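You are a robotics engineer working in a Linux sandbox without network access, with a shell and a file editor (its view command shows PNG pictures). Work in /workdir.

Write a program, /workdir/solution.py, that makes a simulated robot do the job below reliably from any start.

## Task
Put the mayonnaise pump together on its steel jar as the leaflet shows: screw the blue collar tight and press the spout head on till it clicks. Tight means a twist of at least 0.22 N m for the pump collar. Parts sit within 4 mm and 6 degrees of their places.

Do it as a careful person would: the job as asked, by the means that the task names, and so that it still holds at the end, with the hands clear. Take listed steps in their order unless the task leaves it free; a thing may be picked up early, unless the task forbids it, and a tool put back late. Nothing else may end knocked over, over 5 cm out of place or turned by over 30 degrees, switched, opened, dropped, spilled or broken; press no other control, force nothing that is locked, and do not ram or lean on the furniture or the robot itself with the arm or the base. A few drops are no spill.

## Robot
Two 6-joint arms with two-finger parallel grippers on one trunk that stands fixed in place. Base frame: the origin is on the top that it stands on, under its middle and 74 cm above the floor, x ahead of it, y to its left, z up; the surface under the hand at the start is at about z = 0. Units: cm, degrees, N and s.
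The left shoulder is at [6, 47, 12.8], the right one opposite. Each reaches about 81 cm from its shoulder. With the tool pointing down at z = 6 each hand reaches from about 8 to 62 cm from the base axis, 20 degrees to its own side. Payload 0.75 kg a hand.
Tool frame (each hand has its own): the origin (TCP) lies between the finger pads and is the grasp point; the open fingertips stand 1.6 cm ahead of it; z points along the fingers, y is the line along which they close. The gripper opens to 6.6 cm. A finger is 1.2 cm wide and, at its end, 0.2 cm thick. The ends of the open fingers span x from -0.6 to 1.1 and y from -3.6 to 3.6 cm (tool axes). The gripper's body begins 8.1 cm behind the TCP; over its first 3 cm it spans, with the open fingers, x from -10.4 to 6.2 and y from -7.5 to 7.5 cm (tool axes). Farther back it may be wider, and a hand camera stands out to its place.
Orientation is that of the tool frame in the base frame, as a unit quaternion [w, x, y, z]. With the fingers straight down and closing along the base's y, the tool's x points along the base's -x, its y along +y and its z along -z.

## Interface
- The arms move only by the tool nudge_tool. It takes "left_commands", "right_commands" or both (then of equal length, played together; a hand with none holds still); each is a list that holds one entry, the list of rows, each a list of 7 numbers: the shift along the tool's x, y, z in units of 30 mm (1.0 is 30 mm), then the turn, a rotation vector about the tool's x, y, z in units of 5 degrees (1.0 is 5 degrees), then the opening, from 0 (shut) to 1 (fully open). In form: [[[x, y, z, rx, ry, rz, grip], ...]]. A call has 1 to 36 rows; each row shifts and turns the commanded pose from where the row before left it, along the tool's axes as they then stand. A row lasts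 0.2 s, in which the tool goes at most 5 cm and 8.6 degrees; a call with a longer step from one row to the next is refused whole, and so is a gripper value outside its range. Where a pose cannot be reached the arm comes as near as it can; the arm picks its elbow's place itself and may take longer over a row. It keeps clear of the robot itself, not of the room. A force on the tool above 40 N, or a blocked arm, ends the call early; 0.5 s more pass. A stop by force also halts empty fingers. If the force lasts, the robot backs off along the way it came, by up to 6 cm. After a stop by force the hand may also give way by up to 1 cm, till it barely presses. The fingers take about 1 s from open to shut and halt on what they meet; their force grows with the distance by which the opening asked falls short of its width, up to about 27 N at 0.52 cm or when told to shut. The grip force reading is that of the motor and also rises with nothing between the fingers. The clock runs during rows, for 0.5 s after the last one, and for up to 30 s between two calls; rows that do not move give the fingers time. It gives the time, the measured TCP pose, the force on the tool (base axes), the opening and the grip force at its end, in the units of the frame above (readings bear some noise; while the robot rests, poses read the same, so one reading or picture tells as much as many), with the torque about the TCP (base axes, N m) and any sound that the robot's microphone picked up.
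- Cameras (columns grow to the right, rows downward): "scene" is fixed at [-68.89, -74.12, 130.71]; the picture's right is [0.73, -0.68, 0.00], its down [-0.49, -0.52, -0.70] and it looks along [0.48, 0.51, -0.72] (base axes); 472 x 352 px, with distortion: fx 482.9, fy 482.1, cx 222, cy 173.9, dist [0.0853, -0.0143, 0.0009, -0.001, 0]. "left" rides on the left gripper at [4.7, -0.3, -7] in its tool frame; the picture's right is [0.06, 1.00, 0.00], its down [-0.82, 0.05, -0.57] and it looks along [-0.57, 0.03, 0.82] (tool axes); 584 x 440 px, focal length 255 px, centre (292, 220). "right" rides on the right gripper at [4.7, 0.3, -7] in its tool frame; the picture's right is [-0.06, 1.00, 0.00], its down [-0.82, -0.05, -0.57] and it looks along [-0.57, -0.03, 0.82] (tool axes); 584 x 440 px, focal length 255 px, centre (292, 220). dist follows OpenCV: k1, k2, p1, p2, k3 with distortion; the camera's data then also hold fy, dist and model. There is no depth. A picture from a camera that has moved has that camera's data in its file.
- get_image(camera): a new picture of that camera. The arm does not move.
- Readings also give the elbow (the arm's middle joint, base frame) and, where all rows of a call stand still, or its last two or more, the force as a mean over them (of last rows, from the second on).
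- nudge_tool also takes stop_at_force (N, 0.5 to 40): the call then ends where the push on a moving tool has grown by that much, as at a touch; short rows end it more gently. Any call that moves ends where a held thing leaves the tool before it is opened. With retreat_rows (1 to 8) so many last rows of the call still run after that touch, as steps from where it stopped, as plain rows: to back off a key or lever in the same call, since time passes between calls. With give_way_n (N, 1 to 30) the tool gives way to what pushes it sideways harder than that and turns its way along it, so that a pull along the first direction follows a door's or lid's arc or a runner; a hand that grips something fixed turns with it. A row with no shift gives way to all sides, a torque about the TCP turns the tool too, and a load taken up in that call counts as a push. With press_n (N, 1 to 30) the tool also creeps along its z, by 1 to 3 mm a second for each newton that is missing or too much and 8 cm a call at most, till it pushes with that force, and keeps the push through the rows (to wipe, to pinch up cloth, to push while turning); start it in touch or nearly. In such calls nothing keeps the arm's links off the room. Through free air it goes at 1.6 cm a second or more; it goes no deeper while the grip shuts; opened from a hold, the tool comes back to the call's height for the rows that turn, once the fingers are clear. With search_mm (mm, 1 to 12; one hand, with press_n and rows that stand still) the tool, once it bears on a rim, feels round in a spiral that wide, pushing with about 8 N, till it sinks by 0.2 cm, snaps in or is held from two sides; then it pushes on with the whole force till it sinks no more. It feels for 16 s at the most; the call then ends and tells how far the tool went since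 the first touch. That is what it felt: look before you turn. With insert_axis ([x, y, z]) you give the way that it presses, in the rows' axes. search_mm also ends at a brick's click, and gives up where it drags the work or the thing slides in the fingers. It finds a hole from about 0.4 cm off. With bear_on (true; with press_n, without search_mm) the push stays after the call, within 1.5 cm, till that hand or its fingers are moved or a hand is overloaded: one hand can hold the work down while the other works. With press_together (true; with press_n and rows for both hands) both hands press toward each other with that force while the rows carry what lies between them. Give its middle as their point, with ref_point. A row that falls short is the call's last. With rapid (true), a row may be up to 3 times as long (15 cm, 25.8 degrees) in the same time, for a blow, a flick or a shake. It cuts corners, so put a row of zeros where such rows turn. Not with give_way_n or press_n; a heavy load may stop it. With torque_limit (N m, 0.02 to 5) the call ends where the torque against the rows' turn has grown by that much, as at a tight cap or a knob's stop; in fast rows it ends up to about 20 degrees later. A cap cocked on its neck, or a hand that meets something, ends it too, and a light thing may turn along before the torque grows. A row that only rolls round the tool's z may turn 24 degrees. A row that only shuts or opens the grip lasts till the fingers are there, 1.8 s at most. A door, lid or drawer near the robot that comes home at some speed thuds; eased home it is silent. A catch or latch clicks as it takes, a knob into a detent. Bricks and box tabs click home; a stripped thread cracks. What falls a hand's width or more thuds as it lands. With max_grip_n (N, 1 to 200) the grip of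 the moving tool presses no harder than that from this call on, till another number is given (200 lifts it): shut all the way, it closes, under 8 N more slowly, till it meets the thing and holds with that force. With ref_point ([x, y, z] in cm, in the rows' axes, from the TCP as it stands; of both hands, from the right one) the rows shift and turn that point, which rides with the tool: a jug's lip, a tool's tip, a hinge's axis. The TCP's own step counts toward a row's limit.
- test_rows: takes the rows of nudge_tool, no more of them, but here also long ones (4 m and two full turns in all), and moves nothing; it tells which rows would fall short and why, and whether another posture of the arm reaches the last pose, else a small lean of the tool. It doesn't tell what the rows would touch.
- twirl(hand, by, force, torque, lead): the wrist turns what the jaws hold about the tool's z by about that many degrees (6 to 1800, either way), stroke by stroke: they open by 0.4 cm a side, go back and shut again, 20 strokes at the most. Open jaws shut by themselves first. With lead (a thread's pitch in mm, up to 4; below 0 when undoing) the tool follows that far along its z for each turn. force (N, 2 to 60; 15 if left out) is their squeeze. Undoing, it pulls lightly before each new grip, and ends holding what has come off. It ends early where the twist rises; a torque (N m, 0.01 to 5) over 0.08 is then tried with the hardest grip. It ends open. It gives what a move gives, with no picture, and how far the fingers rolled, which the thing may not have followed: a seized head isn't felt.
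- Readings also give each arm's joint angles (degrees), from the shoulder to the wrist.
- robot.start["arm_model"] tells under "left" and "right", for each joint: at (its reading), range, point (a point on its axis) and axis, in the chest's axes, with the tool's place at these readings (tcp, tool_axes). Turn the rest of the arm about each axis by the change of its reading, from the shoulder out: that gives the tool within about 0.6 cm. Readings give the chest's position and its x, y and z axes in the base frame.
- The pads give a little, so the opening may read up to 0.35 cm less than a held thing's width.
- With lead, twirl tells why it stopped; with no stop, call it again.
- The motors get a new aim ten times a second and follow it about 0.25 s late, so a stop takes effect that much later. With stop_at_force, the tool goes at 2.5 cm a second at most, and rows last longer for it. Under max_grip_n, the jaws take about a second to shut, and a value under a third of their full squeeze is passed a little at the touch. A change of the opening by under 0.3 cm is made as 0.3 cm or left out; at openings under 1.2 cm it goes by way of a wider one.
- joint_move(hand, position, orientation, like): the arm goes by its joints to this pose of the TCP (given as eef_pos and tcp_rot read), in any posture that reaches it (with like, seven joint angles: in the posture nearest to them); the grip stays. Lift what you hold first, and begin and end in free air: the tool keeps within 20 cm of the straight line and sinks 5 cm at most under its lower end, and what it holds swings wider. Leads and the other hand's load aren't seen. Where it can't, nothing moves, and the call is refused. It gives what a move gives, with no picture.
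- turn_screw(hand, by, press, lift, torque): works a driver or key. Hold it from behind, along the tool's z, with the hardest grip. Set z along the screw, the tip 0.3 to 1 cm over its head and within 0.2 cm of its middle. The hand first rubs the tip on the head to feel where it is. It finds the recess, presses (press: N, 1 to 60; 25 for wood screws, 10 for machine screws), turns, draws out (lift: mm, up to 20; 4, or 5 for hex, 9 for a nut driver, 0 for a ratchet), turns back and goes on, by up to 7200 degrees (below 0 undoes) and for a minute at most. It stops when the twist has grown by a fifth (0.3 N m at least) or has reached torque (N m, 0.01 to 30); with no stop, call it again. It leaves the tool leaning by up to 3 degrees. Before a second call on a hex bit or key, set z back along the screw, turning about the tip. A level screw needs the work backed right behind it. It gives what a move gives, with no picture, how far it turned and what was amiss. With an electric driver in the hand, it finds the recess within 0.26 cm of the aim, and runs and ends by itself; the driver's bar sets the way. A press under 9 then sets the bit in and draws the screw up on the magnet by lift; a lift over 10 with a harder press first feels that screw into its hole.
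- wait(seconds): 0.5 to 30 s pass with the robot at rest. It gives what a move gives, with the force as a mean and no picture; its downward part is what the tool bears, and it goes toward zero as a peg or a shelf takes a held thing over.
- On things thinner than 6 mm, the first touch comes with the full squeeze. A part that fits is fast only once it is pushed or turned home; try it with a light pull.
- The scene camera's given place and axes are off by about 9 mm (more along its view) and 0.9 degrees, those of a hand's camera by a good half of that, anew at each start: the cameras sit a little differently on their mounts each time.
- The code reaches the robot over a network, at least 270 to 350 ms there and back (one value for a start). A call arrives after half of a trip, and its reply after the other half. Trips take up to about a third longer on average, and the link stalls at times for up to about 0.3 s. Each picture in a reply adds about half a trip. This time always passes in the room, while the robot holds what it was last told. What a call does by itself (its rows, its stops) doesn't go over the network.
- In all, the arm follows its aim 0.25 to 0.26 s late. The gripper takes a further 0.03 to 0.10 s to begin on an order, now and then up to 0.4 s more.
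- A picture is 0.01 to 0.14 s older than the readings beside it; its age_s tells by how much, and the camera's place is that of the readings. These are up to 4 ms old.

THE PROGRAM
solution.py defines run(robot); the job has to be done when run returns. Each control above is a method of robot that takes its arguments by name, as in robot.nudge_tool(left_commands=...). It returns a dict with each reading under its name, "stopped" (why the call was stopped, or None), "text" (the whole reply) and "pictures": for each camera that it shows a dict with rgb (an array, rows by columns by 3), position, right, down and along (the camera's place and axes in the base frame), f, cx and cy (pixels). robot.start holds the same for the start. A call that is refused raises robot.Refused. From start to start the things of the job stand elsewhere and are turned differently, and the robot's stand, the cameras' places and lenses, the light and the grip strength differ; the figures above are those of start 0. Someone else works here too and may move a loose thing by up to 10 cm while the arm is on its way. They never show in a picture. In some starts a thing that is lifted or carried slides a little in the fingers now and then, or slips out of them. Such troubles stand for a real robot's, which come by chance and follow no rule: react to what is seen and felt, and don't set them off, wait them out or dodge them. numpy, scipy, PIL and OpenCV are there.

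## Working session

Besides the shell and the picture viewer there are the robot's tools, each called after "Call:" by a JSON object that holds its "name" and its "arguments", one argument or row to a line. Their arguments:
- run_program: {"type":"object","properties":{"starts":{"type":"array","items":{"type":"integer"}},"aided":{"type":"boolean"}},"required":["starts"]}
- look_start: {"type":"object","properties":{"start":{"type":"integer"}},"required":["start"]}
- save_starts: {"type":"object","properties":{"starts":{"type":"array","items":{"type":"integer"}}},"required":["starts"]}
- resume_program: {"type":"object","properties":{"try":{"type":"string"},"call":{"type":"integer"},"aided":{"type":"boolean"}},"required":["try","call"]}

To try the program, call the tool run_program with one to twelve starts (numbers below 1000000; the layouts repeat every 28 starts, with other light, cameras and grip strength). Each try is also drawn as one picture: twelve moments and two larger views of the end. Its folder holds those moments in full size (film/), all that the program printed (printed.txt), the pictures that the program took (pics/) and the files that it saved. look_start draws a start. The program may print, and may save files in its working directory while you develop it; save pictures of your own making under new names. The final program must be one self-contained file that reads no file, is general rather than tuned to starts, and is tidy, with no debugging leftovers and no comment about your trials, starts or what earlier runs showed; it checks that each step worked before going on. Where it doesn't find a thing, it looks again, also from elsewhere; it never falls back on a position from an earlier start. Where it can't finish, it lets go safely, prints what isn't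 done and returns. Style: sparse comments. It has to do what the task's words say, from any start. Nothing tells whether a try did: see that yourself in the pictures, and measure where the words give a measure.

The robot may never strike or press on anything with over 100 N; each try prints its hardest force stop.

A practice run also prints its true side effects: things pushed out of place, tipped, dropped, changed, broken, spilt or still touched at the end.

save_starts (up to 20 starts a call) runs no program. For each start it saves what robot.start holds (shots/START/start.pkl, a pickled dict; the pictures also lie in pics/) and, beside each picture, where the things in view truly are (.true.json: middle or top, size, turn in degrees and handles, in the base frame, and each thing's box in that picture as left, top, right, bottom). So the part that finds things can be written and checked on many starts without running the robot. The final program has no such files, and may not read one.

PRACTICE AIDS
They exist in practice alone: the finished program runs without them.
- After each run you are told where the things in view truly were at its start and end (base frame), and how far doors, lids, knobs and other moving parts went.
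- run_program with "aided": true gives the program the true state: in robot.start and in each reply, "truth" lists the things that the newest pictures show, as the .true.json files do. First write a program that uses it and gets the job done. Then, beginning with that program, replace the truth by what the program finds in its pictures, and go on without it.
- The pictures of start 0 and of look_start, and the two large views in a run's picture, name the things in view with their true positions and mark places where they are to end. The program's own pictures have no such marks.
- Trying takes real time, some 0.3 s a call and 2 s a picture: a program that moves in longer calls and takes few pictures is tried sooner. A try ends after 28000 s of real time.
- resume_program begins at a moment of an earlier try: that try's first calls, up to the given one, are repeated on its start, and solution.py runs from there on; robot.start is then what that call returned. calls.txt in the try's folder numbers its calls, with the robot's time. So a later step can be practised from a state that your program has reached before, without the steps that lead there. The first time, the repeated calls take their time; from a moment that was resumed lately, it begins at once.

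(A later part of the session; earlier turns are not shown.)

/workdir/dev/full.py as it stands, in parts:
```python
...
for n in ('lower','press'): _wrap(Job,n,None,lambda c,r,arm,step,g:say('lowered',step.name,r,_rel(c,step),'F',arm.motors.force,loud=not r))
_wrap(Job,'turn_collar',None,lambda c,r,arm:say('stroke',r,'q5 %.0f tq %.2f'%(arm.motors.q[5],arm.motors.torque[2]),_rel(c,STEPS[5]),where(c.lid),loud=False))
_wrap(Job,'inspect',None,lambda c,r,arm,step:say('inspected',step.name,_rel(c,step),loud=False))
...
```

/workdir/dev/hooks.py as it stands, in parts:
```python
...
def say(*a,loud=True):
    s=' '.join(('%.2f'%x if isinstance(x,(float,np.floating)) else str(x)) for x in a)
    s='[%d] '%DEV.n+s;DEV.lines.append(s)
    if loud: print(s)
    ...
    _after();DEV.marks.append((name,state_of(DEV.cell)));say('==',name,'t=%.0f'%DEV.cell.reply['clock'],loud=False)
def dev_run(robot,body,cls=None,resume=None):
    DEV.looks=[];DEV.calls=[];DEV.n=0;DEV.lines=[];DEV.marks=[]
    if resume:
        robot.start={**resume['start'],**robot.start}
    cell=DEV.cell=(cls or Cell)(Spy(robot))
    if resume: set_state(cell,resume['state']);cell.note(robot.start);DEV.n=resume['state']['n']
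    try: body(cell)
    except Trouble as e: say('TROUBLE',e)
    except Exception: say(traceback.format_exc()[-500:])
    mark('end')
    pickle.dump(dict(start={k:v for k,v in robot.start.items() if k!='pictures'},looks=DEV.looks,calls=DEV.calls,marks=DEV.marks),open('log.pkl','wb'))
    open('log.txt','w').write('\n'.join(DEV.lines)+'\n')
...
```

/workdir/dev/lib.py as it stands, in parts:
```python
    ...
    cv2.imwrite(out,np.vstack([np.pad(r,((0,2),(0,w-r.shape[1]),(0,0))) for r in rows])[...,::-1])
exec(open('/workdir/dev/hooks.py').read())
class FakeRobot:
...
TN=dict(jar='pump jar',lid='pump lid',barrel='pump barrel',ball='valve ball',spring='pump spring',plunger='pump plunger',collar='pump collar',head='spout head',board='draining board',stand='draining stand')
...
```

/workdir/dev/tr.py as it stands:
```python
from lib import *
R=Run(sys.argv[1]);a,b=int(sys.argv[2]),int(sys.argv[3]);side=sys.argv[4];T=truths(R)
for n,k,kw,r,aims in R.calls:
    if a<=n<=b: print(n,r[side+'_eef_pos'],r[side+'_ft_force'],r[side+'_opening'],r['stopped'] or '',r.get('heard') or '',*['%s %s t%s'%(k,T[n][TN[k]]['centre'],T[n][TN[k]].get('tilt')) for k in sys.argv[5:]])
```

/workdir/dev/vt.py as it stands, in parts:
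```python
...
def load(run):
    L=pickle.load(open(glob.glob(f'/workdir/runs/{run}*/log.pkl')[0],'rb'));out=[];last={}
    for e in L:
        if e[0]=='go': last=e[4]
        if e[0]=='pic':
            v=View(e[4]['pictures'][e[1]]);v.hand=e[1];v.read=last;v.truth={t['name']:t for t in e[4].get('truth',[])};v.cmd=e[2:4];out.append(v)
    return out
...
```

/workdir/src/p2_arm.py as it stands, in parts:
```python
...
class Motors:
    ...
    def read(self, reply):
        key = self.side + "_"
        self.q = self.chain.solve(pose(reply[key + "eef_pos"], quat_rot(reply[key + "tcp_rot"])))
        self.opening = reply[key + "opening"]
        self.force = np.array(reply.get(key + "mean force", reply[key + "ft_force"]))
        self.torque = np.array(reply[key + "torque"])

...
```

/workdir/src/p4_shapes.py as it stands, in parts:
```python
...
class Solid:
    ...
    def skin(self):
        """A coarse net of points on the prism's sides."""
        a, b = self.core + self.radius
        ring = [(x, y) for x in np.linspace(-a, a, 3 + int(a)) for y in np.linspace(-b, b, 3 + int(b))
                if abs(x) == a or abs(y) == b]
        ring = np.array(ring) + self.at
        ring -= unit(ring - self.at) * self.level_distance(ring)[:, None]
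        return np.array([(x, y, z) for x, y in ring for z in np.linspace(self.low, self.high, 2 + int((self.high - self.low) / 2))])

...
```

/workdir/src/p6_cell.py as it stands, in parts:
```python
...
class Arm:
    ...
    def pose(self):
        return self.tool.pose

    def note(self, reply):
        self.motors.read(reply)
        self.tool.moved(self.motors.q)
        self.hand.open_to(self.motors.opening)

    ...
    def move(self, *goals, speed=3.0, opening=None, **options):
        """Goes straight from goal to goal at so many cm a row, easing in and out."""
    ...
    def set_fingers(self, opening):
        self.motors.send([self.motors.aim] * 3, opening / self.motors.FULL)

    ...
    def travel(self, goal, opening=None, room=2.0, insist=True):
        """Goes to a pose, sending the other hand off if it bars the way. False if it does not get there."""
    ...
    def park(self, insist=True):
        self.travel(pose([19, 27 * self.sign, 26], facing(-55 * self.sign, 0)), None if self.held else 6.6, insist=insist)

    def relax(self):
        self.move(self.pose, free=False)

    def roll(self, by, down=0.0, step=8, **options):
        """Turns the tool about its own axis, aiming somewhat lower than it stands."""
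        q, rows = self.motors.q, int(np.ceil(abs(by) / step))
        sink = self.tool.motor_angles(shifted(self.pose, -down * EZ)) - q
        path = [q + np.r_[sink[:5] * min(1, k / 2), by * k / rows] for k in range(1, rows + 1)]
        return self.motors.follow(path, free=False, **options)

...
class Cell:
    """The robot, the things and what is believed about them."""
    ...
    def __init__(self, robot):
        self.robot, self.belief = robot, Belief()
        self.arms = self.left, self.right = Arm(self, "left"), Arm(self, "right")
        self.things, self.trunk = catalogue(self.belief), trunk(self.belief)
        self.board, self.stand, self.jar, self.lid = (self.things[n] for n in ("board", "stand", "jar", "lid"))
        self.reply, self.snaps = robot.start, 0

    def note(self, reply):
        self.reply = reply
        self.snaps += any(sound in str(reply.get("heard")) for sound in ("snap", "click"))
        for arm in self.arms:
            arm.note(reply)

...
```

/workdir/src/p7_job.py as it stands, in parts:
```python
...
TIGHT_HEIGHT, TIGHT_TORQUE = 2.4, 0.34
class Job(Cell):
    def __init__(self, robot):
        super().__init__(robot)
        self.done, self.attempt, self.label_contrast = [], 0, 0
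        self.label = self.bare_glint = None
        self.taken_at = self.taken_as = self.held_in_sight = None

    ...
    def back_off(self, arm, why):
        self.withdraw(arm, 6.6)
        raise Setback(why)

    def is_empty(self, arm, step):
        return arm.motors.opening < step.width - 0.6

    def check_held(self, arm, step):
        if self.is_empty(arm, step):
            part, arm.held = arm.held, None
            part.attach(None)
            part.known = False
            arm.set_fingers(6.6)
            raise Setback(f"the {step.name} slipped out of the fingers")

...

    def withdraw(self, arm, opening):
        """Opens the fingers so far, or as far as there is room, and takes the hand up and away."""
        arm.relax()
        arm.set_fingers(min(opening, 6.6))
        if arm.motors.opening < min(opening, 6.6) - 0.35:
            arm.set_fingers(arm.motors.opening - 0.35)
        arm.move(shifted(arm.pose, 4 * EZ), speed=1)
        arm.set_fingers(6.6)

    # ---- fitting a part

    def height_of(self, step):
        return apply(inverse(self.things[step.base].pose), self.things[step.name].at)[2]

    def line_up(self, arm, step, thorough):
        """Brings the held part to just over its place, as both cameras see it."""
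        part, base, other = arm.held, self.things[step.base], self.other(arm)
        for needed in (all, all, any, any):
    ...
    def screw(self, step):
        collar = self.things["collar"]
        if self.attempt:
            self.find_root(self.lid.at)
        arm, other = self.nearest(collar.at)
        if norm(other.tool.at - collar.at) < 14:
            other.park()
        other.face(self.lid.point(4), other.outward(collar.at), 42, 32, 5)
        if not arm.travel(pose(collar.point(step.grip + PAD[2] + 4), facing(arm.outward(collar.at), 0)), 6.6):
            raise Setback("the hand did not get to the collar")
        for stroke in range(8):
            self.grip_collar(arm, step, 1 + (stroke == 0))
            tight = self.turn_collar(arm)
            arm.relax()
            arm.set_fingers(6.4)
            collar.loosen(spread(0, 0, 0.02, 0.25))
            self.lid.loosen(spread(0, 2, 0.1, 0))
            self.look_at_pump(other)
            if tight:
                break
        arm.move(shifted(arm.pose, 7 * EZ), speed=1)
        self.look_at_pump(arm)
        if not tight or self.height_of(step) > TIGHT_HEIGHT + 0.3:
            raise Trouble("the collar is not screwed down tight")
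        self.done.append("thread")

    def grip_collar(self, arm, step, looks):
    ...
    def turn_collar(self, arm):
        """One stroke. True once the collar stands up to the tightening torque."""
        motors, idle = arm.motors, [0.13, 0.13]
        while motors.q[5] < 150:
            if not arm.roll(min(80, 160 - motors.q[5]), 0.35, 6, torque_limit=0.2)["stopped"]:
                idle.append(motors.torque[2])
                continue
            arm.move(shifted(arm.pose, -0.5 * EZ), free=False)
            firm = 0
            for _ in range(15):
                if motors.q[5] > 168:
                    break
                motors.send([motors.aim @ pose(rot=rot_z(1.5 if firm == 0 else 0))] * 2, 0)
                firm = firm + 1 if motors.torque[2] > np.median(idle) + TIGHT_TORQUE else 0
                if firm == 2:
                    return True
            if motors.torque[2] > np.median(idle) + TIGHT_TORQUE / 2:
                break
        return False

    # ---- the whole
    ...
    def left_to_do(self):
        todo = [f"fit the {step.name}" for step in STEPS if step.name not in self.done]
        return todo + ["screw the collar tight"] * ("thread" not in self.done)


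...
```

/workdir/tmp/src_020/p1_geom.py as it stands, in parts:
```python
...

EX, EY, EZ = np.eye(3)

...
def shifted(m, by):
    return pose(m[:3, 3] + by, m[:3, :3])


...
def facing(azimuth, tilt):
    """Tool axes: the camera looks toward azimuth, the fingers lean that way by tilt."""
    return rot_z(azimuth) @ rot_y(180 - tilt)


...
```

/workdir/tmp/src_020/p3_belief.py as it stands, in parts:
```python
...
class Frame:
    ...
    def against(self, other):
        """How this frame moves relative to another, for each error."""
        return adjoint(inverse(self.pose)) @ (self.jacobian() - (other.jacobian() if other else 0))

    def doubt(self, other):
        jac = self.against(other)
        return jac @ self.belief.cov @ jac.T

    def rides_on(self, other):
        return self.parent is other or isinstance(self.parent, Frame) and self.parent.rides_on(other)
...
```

```bash
cd /workdir/dev && cat > slips.py <<'E'
from lib import *
import re
for d in sorted(glob.glob('/workdir/runs/0[23]*_*')):
    try: L=open(d+'/log.txt').read()
    except: continue
    if 'left the tool' not in L: continue
    D=pickle.load(open(d+'/log.pkl','rb'));calls={x[0]:x for x in D['calls']}
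    for m in re.finditer(r'\[(\d+)\] STOPPED stopped in row (\d+) \((\w+) hand\): the held',L):
        n=int(m[1]);s=m[3];step=re.findall(r'== (\w+)',L[:m.start()])[-1];p=max(k for k in calls if k<n)
        a,b=np.array(calls[p][3][s+'_eef_pos']),np.array(calls[n][3][s+'_eef_pos'])
        tr=[(t['centre'],t.get('tilt')) for t in calls[n][3].get('truth') or [] if t['name']==TN.get(step)]
        print(d[-12:],step,'row',m[2],'from',a,'moved',b-a,tr,calls[n][3].get('heard'))
E
python3 slips.py; python3 tr.py 033_start111 71 80 left lid jar
```

```text
/020_start21 head row 9 from [13.97 13.94  2.87] moved [-0.15 -0.27  4.47] [([11.9, 12.8, 1.9], 0)] None
/021_start49 lid row 6 from [13.06 24.35  8.76] moved [-0.32 -0.38  7.42] [([13.8, 24.0, 2.5], 0)] None
/024_start49 lid row 10 from [13.52 24.37  4.18] moved [-0.34 -0.14  4.45] [([13.8, 24.5, 2.5], 0)] None
/024_start49 lid row 11 from [13.44 24.31  4.2 ] moved [-0.17 -0.21  4.48] [([14.1, 24.6, 2.5], 0)] None
/024_start54 lid row 6 from [19.23 27.74  8.6 ] moved [ 0.02 -0.11  7.7 ] [([19.4, 28.4, 2.5], 0)] None
/027_start84 lid row 8 from [19.03 27.51  4.12] moved [-0.19  0.    3.77] [([19.2, 28.0, 2.5], 0)] None
/027_start88 lid row 6 from [19.68 29.51  8.2 ] moved [ 0.22 -0.19  7.67] [([19.0, 28.6, 2.5], 0)] None
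/030_start92 lid row 11 from [19.32 30.26  4.08] moved [0.17 0.18 4.6 ] [([19.0, 30.9, 2.5], 0)] None
033_start106 lid row 5 from [18.53 30.77  8.4 ] moved [-0.17  0.13  7.02] [([18.8, 30.7, 2.5], 0)] None
033_start108 barrel row 9 from [ 14.39 -27.57  12.89] moved [-0.17 -0.12  4.17] [([15.1, -28.1, 6.5], 1)] None
71 [14.61, -2.91, 13.3] [-0.2, 4.0, -4.0] 3.88   lid [14.0, -3.5, 12.2] t0 jar [14.0, -3.5, 5.2] t0
72 [14.64, -3.09, 12.83] [0.4, -0.8, 0.3] 3.88   lid [14.0, -3.7, 11.7] t0 jar [14.0, -3.5, 5.2] t0
73 [14.64, -3.13, 12.7] [-0.5, 0.2, 0.8] 3.86   lid [14.0, -3.7, 11.6] t1 jar [14.0, -3.5, 5.2] t0
74 [14.65, -3.13, 12.55] [1.7, -5.7, 6.1] 3.86   lid [14.0, -3.7, 11.5] t3 jar [14.0, -3.6, 5.2] t0
75 [14.66, -3.09, 12.53] [2.3, -4.6, 8.1] 3.86   lid [14.0, -3.7, 11.5] t3 jar [14.0, -3.5, 5.2] t0
76 [14.69, -3.16, 12.72] [0.5, -4.4, -0.6] 3.86   lid [14.1, -3.7, 11.7] t3 jar [14.0, -3.5, 5.2] t0
77 [14.75, -3.12, 12.71] [1.1, 1.4, -0.7] 6.56   lid [14.1, -3.7, 11.5] t3 jar [14.0, -3.5, 5.2] t0
78 [14.76, -3.23, 16.94] [0.3, 0.7, -3.6] 6.56   lid [14.1, -3.7, 11.5] t3 jar [14.0, -3.5, 5.2] t0
79 [14.76, -3.24, 16.97] [0.7, -1.4, -3.7] 6.56   lid [14.1, -3.7, 11.5] t3 jar [14.0, -3.5, 5.2] t0
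```

```bash
cd /workdir && cat src/p*.py > tmp/final.py && python3 - <<'E'
import ast,re,collections
s=open('tmp/final.py').read();t=ast.parse(s)
names=collections.Counter(re.findall(r'[A-Za-z_]\w*',s))
for n in ast.walk(t):
    if isinstance(n,(ast.FunctionDef,ast.ClassDef)):
        uses=len(re.findall(r'(?<!def )(?<![\w])%s\b'%n.name,s));dot=len(re.findall(r'\.%s\b'%n.name,s))
        ismeth=bool(n.col_offset) and isinstance(n,ast.FunctionDef) and n.args.args and n.args.args[0].arg=='self'
        if (dot if ismeth else uses)==0 and not n.name.startswith('__'): print('unused',n.name)
        if isinstance(n,ast.FunctionDef):
            body={x.id for x in ast.walk(n) if isinstance(x,ast.Name) and isinstance(x.ctx,ast.Load)}
            for a in n.args.args:
                if a.arg not in body: print('arg',n.name,a.arg)
            for x in ast.walk(n):
                if isinstance(x,ast.Name) and isinstance(x.ctx,ast.Store) and x.id not in body and x.id!='_': print('var',n.name,x.id)
loads={x.attr for x in ast.walk(t) if isinstance(x,ast.Attribute) and isinstance(x.ctx,ast.Load)}
print({x.attr for x in ast.walk(t) if isinstance(x,ast.Attribute) and isinstance(x.ctx,ast.Store)}-loads)
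print([k for k,v in names.items() if v==1 and k.isupper()])
for i,l in enumerate(s.split('\n')):
    if len(l)>120: print(i+1,len(l),l.strip()[:60])
E
grep -n "#" tmp/final.py | grep -v -- "----" | cut -c1-150
```

```text
unused run
unused doubt
arg is_empty self
arg withdraw self
arg turn_collar self
{'reply'}
['EX', 'EY', 'INTER_LINEAR', 'BORDER_REPLICATE']
418 132 return np.array([(x, y, z) for x, y in ring for z in np.lins
913 122 self.travel(pose([19, 27 * self.sign, 26], facing(-55 * self
161:    STRETCHED = 35  # below this elbow angle the arm settles late
436:# An edge gives, for an eye in the thing's own frame, rows of point, outward direction and tangent.
499:# The colour change that an edge shows when it is crossed outward; ANY is a change of any kind.
618:# Edge points: place in the camera's axes, pixel, normal, colour change, pixel shift per twist, edge's number.
1047:# grip: height on the part; width: the opening when it is held; tilt: the fingers' preferred lean;
1048:# free, rims, release, rest: heights of the part's foot over its base's foot, at which it passes over
1049:# everything, meets a rim, is let go and ends; opening: how far to let go;
1050:# slack, lean: how far off its height and the upright it may be and still count as in place.
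1515:        # Lifting a part that has caught on would take the pump along.
```

```bash
cd /workdir && for d in runs/028_* runs/033_*; do sed -n '/== head 0/,$p' $d/log.txt | grep -c SOUND; done | tr '\n' ' '; echo; cat runs/028_*/log.txt runs/033_*/log.txt | grep SOUND | sed 's/^[^ ]* //' | sort | uniq -c; python3 - <<'E'
def edit(p,pairs):
    s=open(p).read()
    for a,b,*n in pairs:
        assert s.count(a)==(n[0] if n else 1),(a,s.count(a));s=s.replace(a,b)
    open(p,'w').write(s)
edit('src/p1_geom.py',[("EX, EY, EZ = np.eye(3)","EZ = np.array([0.0, 0.0, 1.0])")])
edit('src/p3_belief.py',[('''    def doubt(self, other):
        jac = self.against(other)
        return jac @ self.belief.cov @ jac.T

''','')])
edit('src/p4_shapes.py',[("        return np.array([(x, y, z) for x, y in ring for z in np.linspace(self.low, self.high, 2 + int((self.high - self.low) / 2))])",
"        heights = np.linspace(self.low, self.high, 2 + int((self.high - self.low) / 2))\n        return np.array([(x, y, z) for x, y in ring for z in heights])")])
edit('src/p6_cell.py',[
("        self.travel(pose([19, 27 * self.sign, 26], facing(-55 * self.sign, 0)), None if self.held else 6.6, insist=insist)",
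 "        aside = pose([19, 27 * self.sign, 26], facing(-55 * self.sign, 0))\n        self.travel(aside, None if self.held else 6.6, insist=insist)"),
("        self.reply, self.snaps = robot.start, 0","        self.snaps = 0"),
("        self.reply = reply\n",""),
('''    def roll(self, by,''','''    def withdraw(self, opening):
        """Opens the fingers so far, or as far as there is room, and takes the hand up and away."""
        self.relax()
        self.set_fingers(min(opening, 6.6))
        if self.motors.opening < min(opening, 6.6) - 0.35:
            self.set_fingers(self.motors.opening - 0.35)
        self.move(shifted(self.pose, 4 * EZ), speed=1)
        self.set_fingers(6.6)

    def is_empty(self, width):
        return self.motors.opening < width - 0.6

    def roll(self, by,'''),
])
s=open('src/p7_job.py').read()
a=s.index("    def withdraw(self, arm, opening):");b=s.index("    # ---- fitting a part")
s=s[:a]+s[b:]
a=s.index("    def is_empty(");b=s.index("    def check_held(")
s=s[:a]+s[b:]
s=s.replace("self.withdraw(arm, ","arm.withdraw(").replace("self.is_empty(arm, step)","arm.is_empty(step.width)")
open('src/p7_job.py','w').write(s)
edit('src/p7_job.py',[
("            tight = self.turn_collar(arm)\n","            twist = self.turn_collar(arm)\n"),
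("            if tight:\n","            if twist:\n"),
("        if not tight or","        if not twist or"),
('''        self.done.append("thread")''','''        self.done.append("thread")\n        print(f"the collar is tight at {twist:.2f} N m")'''),
('''"""One stroke. True once the collar stands up to the tightening torque."""''','''"""One stroke. The twist beyond the wrist's friction once the collar stands up to it, else None."""'''),
('''                firm = firm + 1 if motors.torque[2] > np.median(idle) + TIGHT_TORQUE else 0
                if firm == 2:
                    return True
            if motors.torque[2] > np.median(idle) + TIGHT_TORQUE / 2:
                break
        return False
''','''                twist = motors.torque[2] - np.median(idle)
                firm = firm + 1 if twist > TIGHT_TORQUE else 0
                if firm == 2:
                    return twist
            if motors.torque[2] > np.median(idle) + TIGHT_TORQUE / 2:
                break
        return None
'''),
('''            if self.snaps > snaps or self.height_of(step) < step.rest + 0.1 or arm.is_empty(step.width):
                return True
''','''            if self.snaps > snaps:
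                print(f"the {step.name} clicked home")
            if self.snaps > snaps or self.height_of(step) < step.rest + 0.1 or arm.is_empty(step.width):
                return True
'''),
])
edit('dev/hooks.py',[("def dev_run(","_note=Cell.note\ndef note(s,r): s.reply=r;_note(s,r)\nCell.note=note\ndef dev_run(")])
edit('dev/full.py',[("say('stroke',r,","say('stroke',bool(r),")])
E
grep -n "EX\b\|EY\b" src/*.py dev/lib.py dev/hooks.py dev/full.py
```

```text
1 1 1 1 1 1 1 1 1 1 1 1 1 1 1 1 1 1 1 1 1 1 1 1 
     24 SOUND snap
      2 SOUND thud
```

```bash
cd /workdir && python3 - <<'E'
def edit(p,pairs):
    s=open(p).read()
    for a,b,*n in pairs:
        assert s.count(a)==(n[0] if n else 1),(a,s.count(a));s=s.replace(a,b)
    open(p,'w').write(s)
edit('src/p7_job.py',[
('''            if self.snaps > snaps:
                print(f"the {step.name} clicked home")
            if self.snaps > snaps or self.height_of(step) < step.rest + 0.1 or arm.is_empty(step.width):
                return True
''','''            if step.name == "head" and self.snaps > snaps:
                print("the head clicked home")
                self.clicked = True
                return True
            home = self.height_of(step) < step.rest + 0.1 and (self.clicked or step.name != "head")
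            if home or arm.is_empty(step.width):
                return True
'''),
("        self.done, self.attempt, self.label_contrast = [], 0, 0\n","        self.done, self.attempt, self.label_contrast, self.clicked = [], 0, 0, False\n"),
('''        return todo + ["screw the collar tight"] * ("thread" not in self.done)''',
 '''        if "thread" not in self.done:
            todo.append("screw the collar tight")
        if not self.clicked:
            todo.append("press the head on till it clicks")
        return todo'''),
])
E
cat src/p*.py > solution.py && python3 -c "import solution" && rm -rf __pycache__ && wc -l solution.py && awk 'length>120' solution.py | wc -l && md5sum solution.py
```

```text
1638 solution.py
0
452fc09527204db3d2250b763e21360d  solution.py
```

Call:
{"name": "run_program", "arguments": {
  "starts": [1001,2002,3003,4004,5005,6006,7010,8011,9012,10013,11014,12015]
}}

```text
start 1001: the program ran to its end; ended at 890 s after 430 calls; force stops 0; side effects: none; picture: runs/034_start1001/film.png
truly, at the start (base frame, cm): pump jar middle [13.9, -8.0, 5.2], turned -115.0 degrees; pump lid middle [14.0, 24.5, 2.5], turned -87.0 degrees; pump barrel middle [14.1, -28.0, 6.5], turned -90.0 degrees; pump spring middle [14.1, -22.0, 3.3], turned -90.0 degrees; pump plunger middle [7.6, -28.1, 3.8], turned -90.0 degrees; pump collar middle [4.0, 24.0, 1.9], turned -87.0 degrees; spout head middle [11.2, 13.9, 1.9], turned -87.0 degrees; green t-shirt middle [34.2, -72.7, 4.4], its own corners (two of the hem, then the upper outer ends) [[24.7, -73.7, 0.5], [35.2, -70.8, 0.2], [26.2, -85.7, 1.2], [27.2, -66.7, 0.1]], the middle of its top edge [45.3, -76.0, 0.5], 12% lying open; draining stand middle [11.1, -25.0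, 2.7], turned -90.0 degrees
truly, at the end (base frame, cm): pump jar middle [13.9, -7.9, 5.2], turned -117.0 degrees; pump lid middle [13.9, -7.9, 11.2], turned -116.0 degrees; pump plunger middle [13.8, -7.9, 15.3], turned -66.0 degrees; pump collar middle [13.9, -7.9, 13.0], turned -79.0 degrees; spout head middle [10.8, -6.4, 18.1], turned -116.0 degrees; draining stand middle [11.2, -25.1, 2.7], turned -90.0 degrees; draining board middle [11.2, 20.9, 0.4], turned -87.0 degrees; mayonnaise pump leaflet middle [39.6, -4.2, 13.3], turned -100.0 degrees
the collar is tight at 0.35 N m
the head clicked home
the pump is assembled

start 2002: the program ran to its end; ended at 787 s after 369 calls; force stops 0; side effects: none; picture: runs/034_start2002/film.png
truly, at the start (base frame, cm): pump jar middle [13.6, 2.6, 5.2], turned -54.0 degrees; pump lid middle [14.6, 27.2, 2.5], turned -99.0 degrees; pump barrel middle [15.0, -23.0, 6.5], turned -90.0 degrees; pump spring middle [15.0, -17.0, 3.3], turned -90.0 degrees; pump plunger middle [8.5, -23.0, 3.8], turned -90.0 degrees; pump collar middle [4.7, 28.8, 1.9], turned -99.0 degrees; spout head middle [9.7, 17.4, 1.9], turned -99.0 degrees; mayonnaise pump leaflet middle [40.7, 7.8, 13.3], turned -100.0 degrees; draining stand middle [12.0, -20.0, 2.7], turned -90.0 degrees; draining board middle [11.1, 24.2, 0.4], turned -99.0 degrees
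truly, at the end (base frame, cm): pump jar middle [13.6, 2.6, 5.2], turned -55.0 degrees; pump lid middle [13.6, 2.7, 11.2], turned -146.0 degrees; pump collar middle [13.6, 2.7, 13.0], turned -102.0 degrees; spout head middle [10.9, 0.9, 18.1], turned -55.0 degrees; draining board middle [11.1, 24.2, 0.4], turned -99.0 degrees; draining stand middle [12.0, -20.0, 2.7], turned -90.0 degrees; mayonnaise pump leaflet middle [40.7, 7.8, 13.3], turned -100.0 degrees
the collar is tight at 0.49 N m
the head clicked home
the pump is assembled

start 3003: the program ran to its end; ended at 829 s after 385 calls; force stops 0; side effects: none; picture: runs/034_start3003/film.png
truly, at the start (base frame, cm): pump jar middle [13.9, -1.1, 5.2], turned -120.0 degrees; pump lid middle [13.7, 24.1, 2.5], turned -95.0 degrees; pump barrel middle [15.0, -28.0, 6.5], turned -90.0 degrees; valve ball middle [8.5, -22.0, 2.4], turned -90.0 degrees; pump spring middle [15.0, -22.0, 3.3], turned -90.0 degrees; pump plunger middle [8.5, -28.0, 3.8], turned -90.0 degrees; pump collar middle [3.8, 25.0, 1.9], turned -95.0 degrees; spout head middle [9.4, 14.0, 1.9], turned -95.0 degrees; draining stand middle [12.0, -25.0, 2.7], turned -90.0 degrees; draining board middle [10.4, 20.9, 0.4], turned -95.0 degrees; mayonnaise pump leaflet middle [36.1, 4.1, 13.3], turned -89.0 degrees
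truly, at the end (base frame, cm): pump jar middle [13.9, -1.0, 5.2], turned -119.0 degrees; pump lid middle [13.9, -1.0, 11.2], turned -120.0 degrees; pump plunger middle [13.9, -1.1, 15.3], turned -48.0 degrees; pump collar middle [13.9, -1.0, 13.0], turned -80.0 degrees; spout head middle [11.0, 0.6, 18.2], turned -121.0 degrees; draining stand middle [12.1, -25.1, 2.7], turned -90.0 degrees; draining board middle [10.4, 20.9, 0.4], turned -95.0 degrees; mayonnaise pump leaflet middle [36.1, 4.1, 13.3], turned -89.0 degrees
the collar is tight at 0.39 N m
the head clicked home
the head does not sit in its place; trying again
the pump is assembled

start 4004: the program ran to its end; ended at 809 s after 380 calls; force stops 0; side effects: none; picture: runs/034_start4004/film.png
truly, at the start (base frame, cm): pump jar middle [16.1, 3.6, 5.2], turned -104.0 degrees; pump lid middle [19.3, 27.8, 2.5], turned -93.0 degrees; pump barrel middle [20.0, -23.0, 6.5], turned -90.0 degrees; valve ball middle [13.5, -17.0, 2.4], turned -90.0 degrees; pump spring middle [20.0, -17.0, 3.3], turned -90.0 degrees; pump plunger middle [13.5, -23.0, 3.8], turned -90.0 degrees; pump collar middle [9.4, 28.4, 1.9], turned -93.0 degrees; spout head middle [15.4, 17.5, 1.9], turned -93.0 degrees; mayonnaise pump leaflet middle [43.8, 0.6, 13.3], turned -99.0 degrees; draining stand middle [17.0, -20.0, 2.7], turned -90.0 degrees; draining board middle [16.1, 24.5, 0.4], turned -93.0 degrees
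truly, at the end (base frame, cm): pump jar middle [16.2, 3.6, 5.2], turned -105.0 degrees; pump lid middle [16.1, 3.5, 11.2], turned -105.0 degrees; pump plunger middle [16.1, 3.5, 15.3], turned -81.0 degrees; pump collar middle [16.1, 3.5, 13.0], turned -104.0 degrees; spout head middle [12.8, 4.3, 18.1], turned -105.0 degrees; draining board middle [16.1, 24.5, 0.4], turned -93.0 degrees; draining stand middle [16.9, -19.9, 2.7], turned -89.0 degrees; mayonnaise pump leaflet middle [43.8, 0.6, 13.3], turned -99.0 degrees
the collar is tight at 0.40 N m
the head clicked home
the pump is assembled

start 5005: the program ran to its end; ended at 807 s after 381 calls; force stops 0; side effects: none; picture: runs/034_start5005/film.png
truly, at the start (base frame, cm): pump jar middle [13.9, -8.0, 5.2], turned -115.0 degrees; pump lid middle [14.0, 24.5, 2.5], turned -87.0 degrees; pump barrel middle [14.1, -28.0, 6.5], turned -90.0 degrees; pump spring middle [14.1, -22.0, 3.3], turned -90.0 degrees; pump plunger middle [7.6, -28.1, 3.8], turned -90.0 degrees; pump collar middle [4.0, 24.0, 1.9], turned -87.0 degrees; spout head middle [11.2, 13.9, 1.9], turned -87.0 degrees; draining stand middle [11.1, -25.0, 2.7], turned -90.0 degrees; mayonnaise pump leaflet middle [39.6, -4.2, 13.3], turned -100.0 degrees; draining board middle [11.2, 20.9, 0.4], turned -87.0 degrees
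truly, at the end (base frame, cm): pump jar middle [13.8, -7.9, 5.2], turned -115.0 degrees; pump lid middle [13.9, -7.8, 11.2], turned -115.0 degrees; pump plunger middle [13.9, -7.8, 15.3], turned -65.0 degrees; pump collar middle [13.9, -7.8, 13.0], turned -78.0 degrees; spout head middle [10.8, -6.4, 18.1], turned -116.0 degrees; draining stand middle [11.1, -25.1, 2.7], turned -90.0 degrees; draining board middle [11.2, 20.9, 0.4], turned -87.0 degrees; mayonnaise pump leaflet middle [39.6, -4.2, 13.3], turned -100.0 degrees
the collar is tight at 0.42 N m
the head clicked home
the pump is assembled

start 6006: the program ran to its end; ended at 817 s after 389 calls; force stops 0; side effects: none; picture: runs/034_start6006/film.png
truly, at the start (base frame, cm): pump jar middle [13.6, 2.6, 5.2], turned -54.0 degrees; pump lid middle [14.6, 27.2, 2.5], turned -99.0 degrees; pump barrel middle [15.0, -23.0, 6.5], turned -90.0 degrees; valve ball middle [8.5, -17.0, 2.4], turned -90.0 degrees; pump spring middle [15.0, -17.0, 3.3], turned -90.0 degrees; pump plunger middle [8.5, -23.0, 3.8], turned -90.0 degrees; pump collar middle [4.7, 28.8, 1.9], turned -99.0 degrees; spout head middle [9.7, 17.4, 1.9], turned -99.0 degrees; mayonnaise pump leaflet middle [40.7, 7.8, 13.3], turned -100.0 degrees; draining stand middle [12.0, -20.0, 2.7], turned -90.0 degrees; draining board middle [11.1, 24.2, 0.4], turned -99.0 degrees
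truly, at the end (base frame, cm): pump jar middle [13.6, 2.6, 5.2], turned -54.0 degrees; pump lid middle [13.6, 2.6, 11.2], turned -144.0 degrees; pump plunger middle [13.6, 2.6, 15.3], turned -89.0 degrees; pump collar middle [13.6, 2.6, 13.0], turned -102.0 degrees; spout head middle [10.9, 0.6, 18.1], turned -54.0 degrees; draining board middle [11.1, 24.2, 0.4], turned -99.0 degrees; draining stand middle [12.0, -20.0, 2.7], turned -90.0 degrees; mayonnaise pump leaflet middle [40.7, 7.8, 13.3], turned -100.0 degrees
the lid slipped out of the fingers; trying again
the collar is tight at 0.36 N m
the head clicked home
the pump is assembled

start 7010: the program ran to its end; ended at 803 s after 383 calls; force stops 0; side effects: none; picture: runs/034_start7010/film.png
truly, at the start (base frame, cm): pump jar middle [13.7, -7.4, 5.2], turned -102.0 degrees; pump lid middle [14.4, 24.9, 2.5], turned -96.0 degrees; pump barrel middle [14.5, -28.1, 6.5], turned -89.0 degrees; valve ball middle [7.8, -22.3, 2.4], turned -89.0 degrees; pump spring middle [14.3, -22.1, 3.3], turned -89.0 degrees; pump plunger middle [8.0, -28.3, 3.8], turned -89.0 degrees; pump collar middle [4.4, 25.9, 1.9], turned -96.0 degrees; spout head middle [9.9, 14.8, 1.9], turned -96.0 degrees; green t-shirt middle [34.2, -72.8, 4.4], its own corners (two of the hem, then the upper outer ends) [[24.7, -73.7, 0.5], [35.2, -70.8, 0.2], [26.1, -85.7, 1.2], [27.2, -66.8, 0.1]], the middle of its top edge [45.3, -76.0, 0.5], 12% lying open; draining stand middle [11.4, -25.2, 2.7], turned -89.0 degrees; draining board middle [11.0, 21.7, 0.4], turned -96.0 degrees
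truly, at the end (base frame, cm): pump jar middle [13.8, -7.5, 5.2], turned -104.0 degrees; pump lid middle [13.8, -7.6, 11.2], turned -102.0 degrees; pump plunger middle [13.8, -7.6, 15.3], turned -91.0 degrees; pump collar middle [13.8, -7.6, 13.0], turned -88.0 degrees; spout head middle [10.6, -6.8, 18.2], turned -102.0 degrees; draining stand middle [11.4, -25.2, 2.7], turned -89.0 degrees; draining board middle [11.0, 21.7, 0.4], turned -96.0 degrees; mayonnaise pump leaflet middle [34.4, 2.9, 13.3], turned -88.0 degrees
the collar is tight at 0.37 N m
the head clicked home
the pump is assembled

start 8011: the program ran to its end; ended at 776 s after 374 calls; force stops 0; side effects: none; picture: runs/034_start8011/film.png
truly, at the start (base frame, cm): pump jar middle [19.0, 6.8, 5.2], turned -83.0 degrees; pump lid middle [19.3, 29.8, 2.5], turned -87.0 degrees; pump barrel middle [18.5, -23.2, 6.5], turned -89.0 degrees; pump spring middle [18.4, -17.2, 3.3], turned -89.0 degrees; pump plunger middle [12.0, -23.3, 3.8], turned -89.0 degrees; pump collar middle [9.3, 29.4, 1.9], turned -87.0 degrees; spout head middle [16.4, 19.2, 1.9], turned -87.0 degrees; mayonnaise pump leaflet middle [46.4, -8.6, 13.3], turned -88.0 degrees; draining stand middle [15.4, -20.3, 2.7], turned -89.0 degrees; draining board middle [16.5, 26.2, 0.4], turned -87.0 degrees
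truly, at the end (base frame, cm): pump jar middle [19.0, 6.8, 5.2], turned -83.0 degrees; pump lid middle [19.0, 6.7, 11.2], turned -84.0 degrees; pump plunger middle [19.1, 6.7, 15.3], turned -96.0 degrees; pump collar middle [19.0, 6.7, 13.0], turned -93.0 degrees; spout head middle [15.7, 6.4, 18.1], turned -84.0 degrees; draining board middle [16.5, 26.2, 0.4], turned -87.0 degrees; draining stand middle [15.5, -20.3, 2.7], turned -89.0 degrees; mayonnaise pump leaflet middle [46.4, -8.6, 13.3], turned -88.0 degrees
the collar is tight at 0.42 N m
the head clicked home
the pump is assembled

start 9012: the program ran to its end; ended at 812 s after 387 calls; force stops 0; side effects: none; picture: runs/034_start9012/film.png
truly, at the start (base frame, cm): pump jar middle [13.5, -3.1, 5.2], turned -103.0 degrees; pump lid middle [14.4, 25.7, 2.5], turned -83.0 degrees; pump barrel middle [15.0, -28.0, 6.5], turned -90.0 degrees; valve ball middle [8.5, -22.0, 2.4], turned -90.0 degrees; pump spring middle [15.0, -22.0, 3.3], turned -90.0 degrees; pump plunger middle [8.5, -28.0, 3.8], turned -90.0 degrees; pump collar middle [4.5, 24.5, 1.9], turned -83.0 degrees; spout head middle [12.3, 14.9, 1.9], turned -83.0 degrees; green t-shirt middle [34.2, -72.8, 4.4], its own corners (two of the hem, then the upper outer ends) [[24.7, -73.7, 0.5], [35.2, -70.8, 0.2], [26.1, -85.7, 1.2], [27.2, -66.8, 0.1]], the middle of its top edge [45.3, -76.0, 0.5], 12% lying open; draining stand middle [12.0, -25.0, 2.7], turned -90.0 degrees; draining board middle [11.8, 21.8, 0.4], turned -83.0 degrees
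truly, at the end (base frame, cm): pump jar middle [13.5, -3.1, 5.2], turned -104.0 degrees; pump lid middle [13.5, -3.1, 11.2], turned -104.0 degrees; pump collar middle [13.5, -3.1, 13.0], turned -86.0 degrees; spout head middle [10.3, -2.2, 18.1], turned -104.0 degrees; draining stand middle [12.1, -25.1, 2.7], turned -90.0 degrees; draining board middle [11.8, 21.8, 0.4], turned -83.0 degrees; mayonnaise pump leaflet middle [36.5, 1.9, 13.3], turned -92.0 degrees
the collar is tight at 0.50 N m
the head clicked home
the pump is assembled

start 10013: the program ran to its end; ended at 820 s after 377 calls; force stops 0; side effects: none; picture: runs/034_start10013/film.png
truly, at the start (base frame, cm): pump jar middle [13.0, -0.4, 5.2], turned -90.0 degrees; pump lid middle [13.9, 24.4, 2.5], turned -84.0 degrees; pump barrel middle [15.0, -28.0, 6.5], turned -90.0 degrees; valve ball middle [8.5, -22.0, 2.4], turned -90.0 degrees; pump spring middle [15.0, -22.0, 3.3], turned -90.0 degrees; pump plunger middle [8.5, -28.0, 3.8], turned -90.0 degrees; pump collar middle [4.0, 23.4, 1.9], turned -84.0 degrees; spout head middle [11.6, 13.6, 1.9], turned -84.0 degrees; draining stand middle [12.0, -25.0, 2.7], turned -90.0 degrees; mayonnaise pump leaflet middle [41.2, -0.6, 13.3], turned -96.0 degrees
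truly, at the end (base frame, cm): pump jar middle [13.0, -0.4, 5.2], turned -91.0 degrees; pump lid middle [13.0, -0.4, 11.2], turned -90.0 degrees; pump plunger middle [13.0, -0.3, 15.3], turned -48.0 degrees; pump collar middle [13.0, -0.4, 13.0], turned -79.0 degrees; spout head middle [9.7, -0.3, 18.1], turned -90.0 degrees; draining stand middle [11.9, -25.0, 2.7], turned -90.0 degrees; draining board middle [11.3, 20.6, 0.4], turned -84.0 degrees; mayonnaise pump leaflet middle [41.2, -0.6, 13.3], turned -96.0 degrees
the collar is tight at 0.39 N m
the head clicked home
the pump is assembled

start 11014: the program ran to its end; ended at 783 s after 360 calls; force stops 0; side effects: none; picture: runs/034_start11014/film.png
truly, at the start (base frame, cm): pump jar middle [13.7, -7.4, 5.2], turned -102.0 degrees; pump lid middle [14.4, 24.9, 2.5], turned -96.0 degrees; pump barrel middle [14.5, -28.1, 6.5], turned -89.0 degrees; valve ball middle [7.8, -22.3, 2.4], turned -89.0 degrees; pump spring middle [14.3, -22.1, 3.3], turned -89.0 degrees; pump plunger middle [8.0, -28.3, 3.8], turned -89.0 degrees; pump collar middle [4.4, 25.9, 1.9], turned -96.0 degrees; spout head middle [9.9, 14.8, 1.9], turned -96.0 degrees; green t-shirt middle [34.2, -72.8, 4.4], its own corners (two of the hem, then the upper outer ends) [[24.7, -73.7, 0.5], [35.2, -70.8, 0.2], [26.1, -85.7, 1.2], [27.2, -66.8, 0.1]], the middle of its top edge [45.3, -76.0, 0.5], 12% lying open; draining stand middle [11.4, -25.2, 2.7], turned -89.0 degrees
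truly, at the end (base frame, cm): pump jar middle [13.7, -7.4, 5.2], turned -104.0 degrees; pump lid middle [13.8, -7.5, 11.2], turned -104.0 degrees; pump plunger middle [13.7, -7.5, 15.3], turned -94.0 degrees; pump collar middle [13.8, -7.5, 13.0], turned -90.0 degrees; spout head middle [10.5, -6.7, 18.2], turned -104.0 degrees; draining stand middle [11.4, -25.2, 2.7], turned -89.0 degrees; draining board middle [11.0, 21.7, 0.4], turned -96.0 degrees; mayonnaise pump leaflet middle [34.4, 2.9, 13.3], turned -88.0 degrees
the collar is tight at 0.40 N m
the head clicked home
the pump is assembled

start 12015: the program ran to its end; ended at 787 s after 354 calls; force stops 0; side effects: none; picture: runs/034_start12015/film.png
truly, at the start (base frame, cm): pump jar middle [19.0, 6.8, 5.2], turned -83.0 degrees; pump lid middle [19.3, 29.8, 2.5], turned -87.0 degrees; pump barrel middle [18.5, -23.2, 6.5], turned -89.0 degrees; valve ball middle [11.9, -17.3, 2.4], turned -89.0 degrees; pump spring middle [18.4, -17.2, 3.3], turned -89.0 degrees; pump plunger middle [12.0, -23.3, 3.8], turned -89.0 degrees; pump collar middle [9.3, 29.4, 1.9], turned -87.0 degrees; spout head middle [16.4, 19.2, 1.9], turned -87.0 degrees; mayonnaise pump leaflet middle [46.4, -8.6, 13.3], turned -88.0 degrees; draining board middle [16.5, 26.2, 0.4], turned -87.0 degrees; draining stand middle [15.4, -20.3, 2.7], turned -89.0 degrees
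truly, at the end (base frame, cm): pump jar middle [19.1, 6.8, 5.2], turned -84.0 degrees; pump lid middle [19.0, 6.8, 11.2], turned -85.0 degrees; pump plunger middle [19.0, 6.8, 15.3], turned -96.0 degrees; pump collar middle [19.0, 6.8, 13.0], turned -94.0 degrees; spout head middle [15.7, 6.5, 18.1], turned -84.0 degrees; draining board middle [16.5, 26.2, 0.4], turned -87.0 degrees; draining stand middle [15.4, -20.3, 2.7], turned -89.0 degrees; mayonnaise pump leaflet middle [46.4, -8.6, 13.3], turned -88.0 degrees
the collar is tight at 0.48 N m
the head clicked home
the pump is assembled
```

```bash
cd /workdir && md5sum solution.py && wc -l solution.py && ls runs | grep '^034' && grep -nE "open\(|truth|imwrite|pickle|np\.load|np\.save" solution.py | head
```

```text
452fc09527204db3d2250b763e21360d  solution.py
1638 solution.py
034_start1001
034_start10013
034_start11014
034_start12015
034_start2002
034_start3003
034_start4004
034_start5005
034_start6006
034_start7010
034_start8011
034_start9012
```

```bash
cd /workdir && for d in runs/034_*; do echo "=== $d"; cat $d/printed.txt | cut -c1-200 | tail -25; done
```

```text
=== runs/034_start1001
the collar is tight at 0.35 N m
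the head clicked home
the pump is assembled
=== runs/034_start10013
the collar is tight at 0.39 N m
the head clicked home
the pump is assembled
=== runs/034_start11014
the collar is tight at 0.40 N m
the head clicked home
the pump is assembled
=== runs/034_start12015
the collar is tight at 0.48 N m
the head clicked home
the pump is assembled
=== runs/034_start2002
the collar is tight at 0.49 N m
the head clicked home
the pump is assembled
=== runs/034_start3003
the collar is tight at 0.39 N m
the head clicked home
the head does not sit in its place; trying again
the pump is assembled
=== runs/034_start4004
the collar is tight at 0.40 N m
the head clicked home
the pump is assembled
=== runs/034_start5005
the collar is tight at 0.42 N m
the head clicked home
the pump is assembled
=== runs/034_start6006
the lid slipped out of the fingers; trying again
the collar is tight at 0.36 N m
the head clicked home
the pump is assembled
=== runs/034_start7010
the collar is tight at 0.37 N m
the head clicked home
the pump is assembled
=== runs/034_start8011
the collar is tight at 0.42 N m
the head clicked home
the pump is assembled
=== runs/034_start9012
the collar is tight at 0.50 N m
the head clicked home
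the pump is assembled
```

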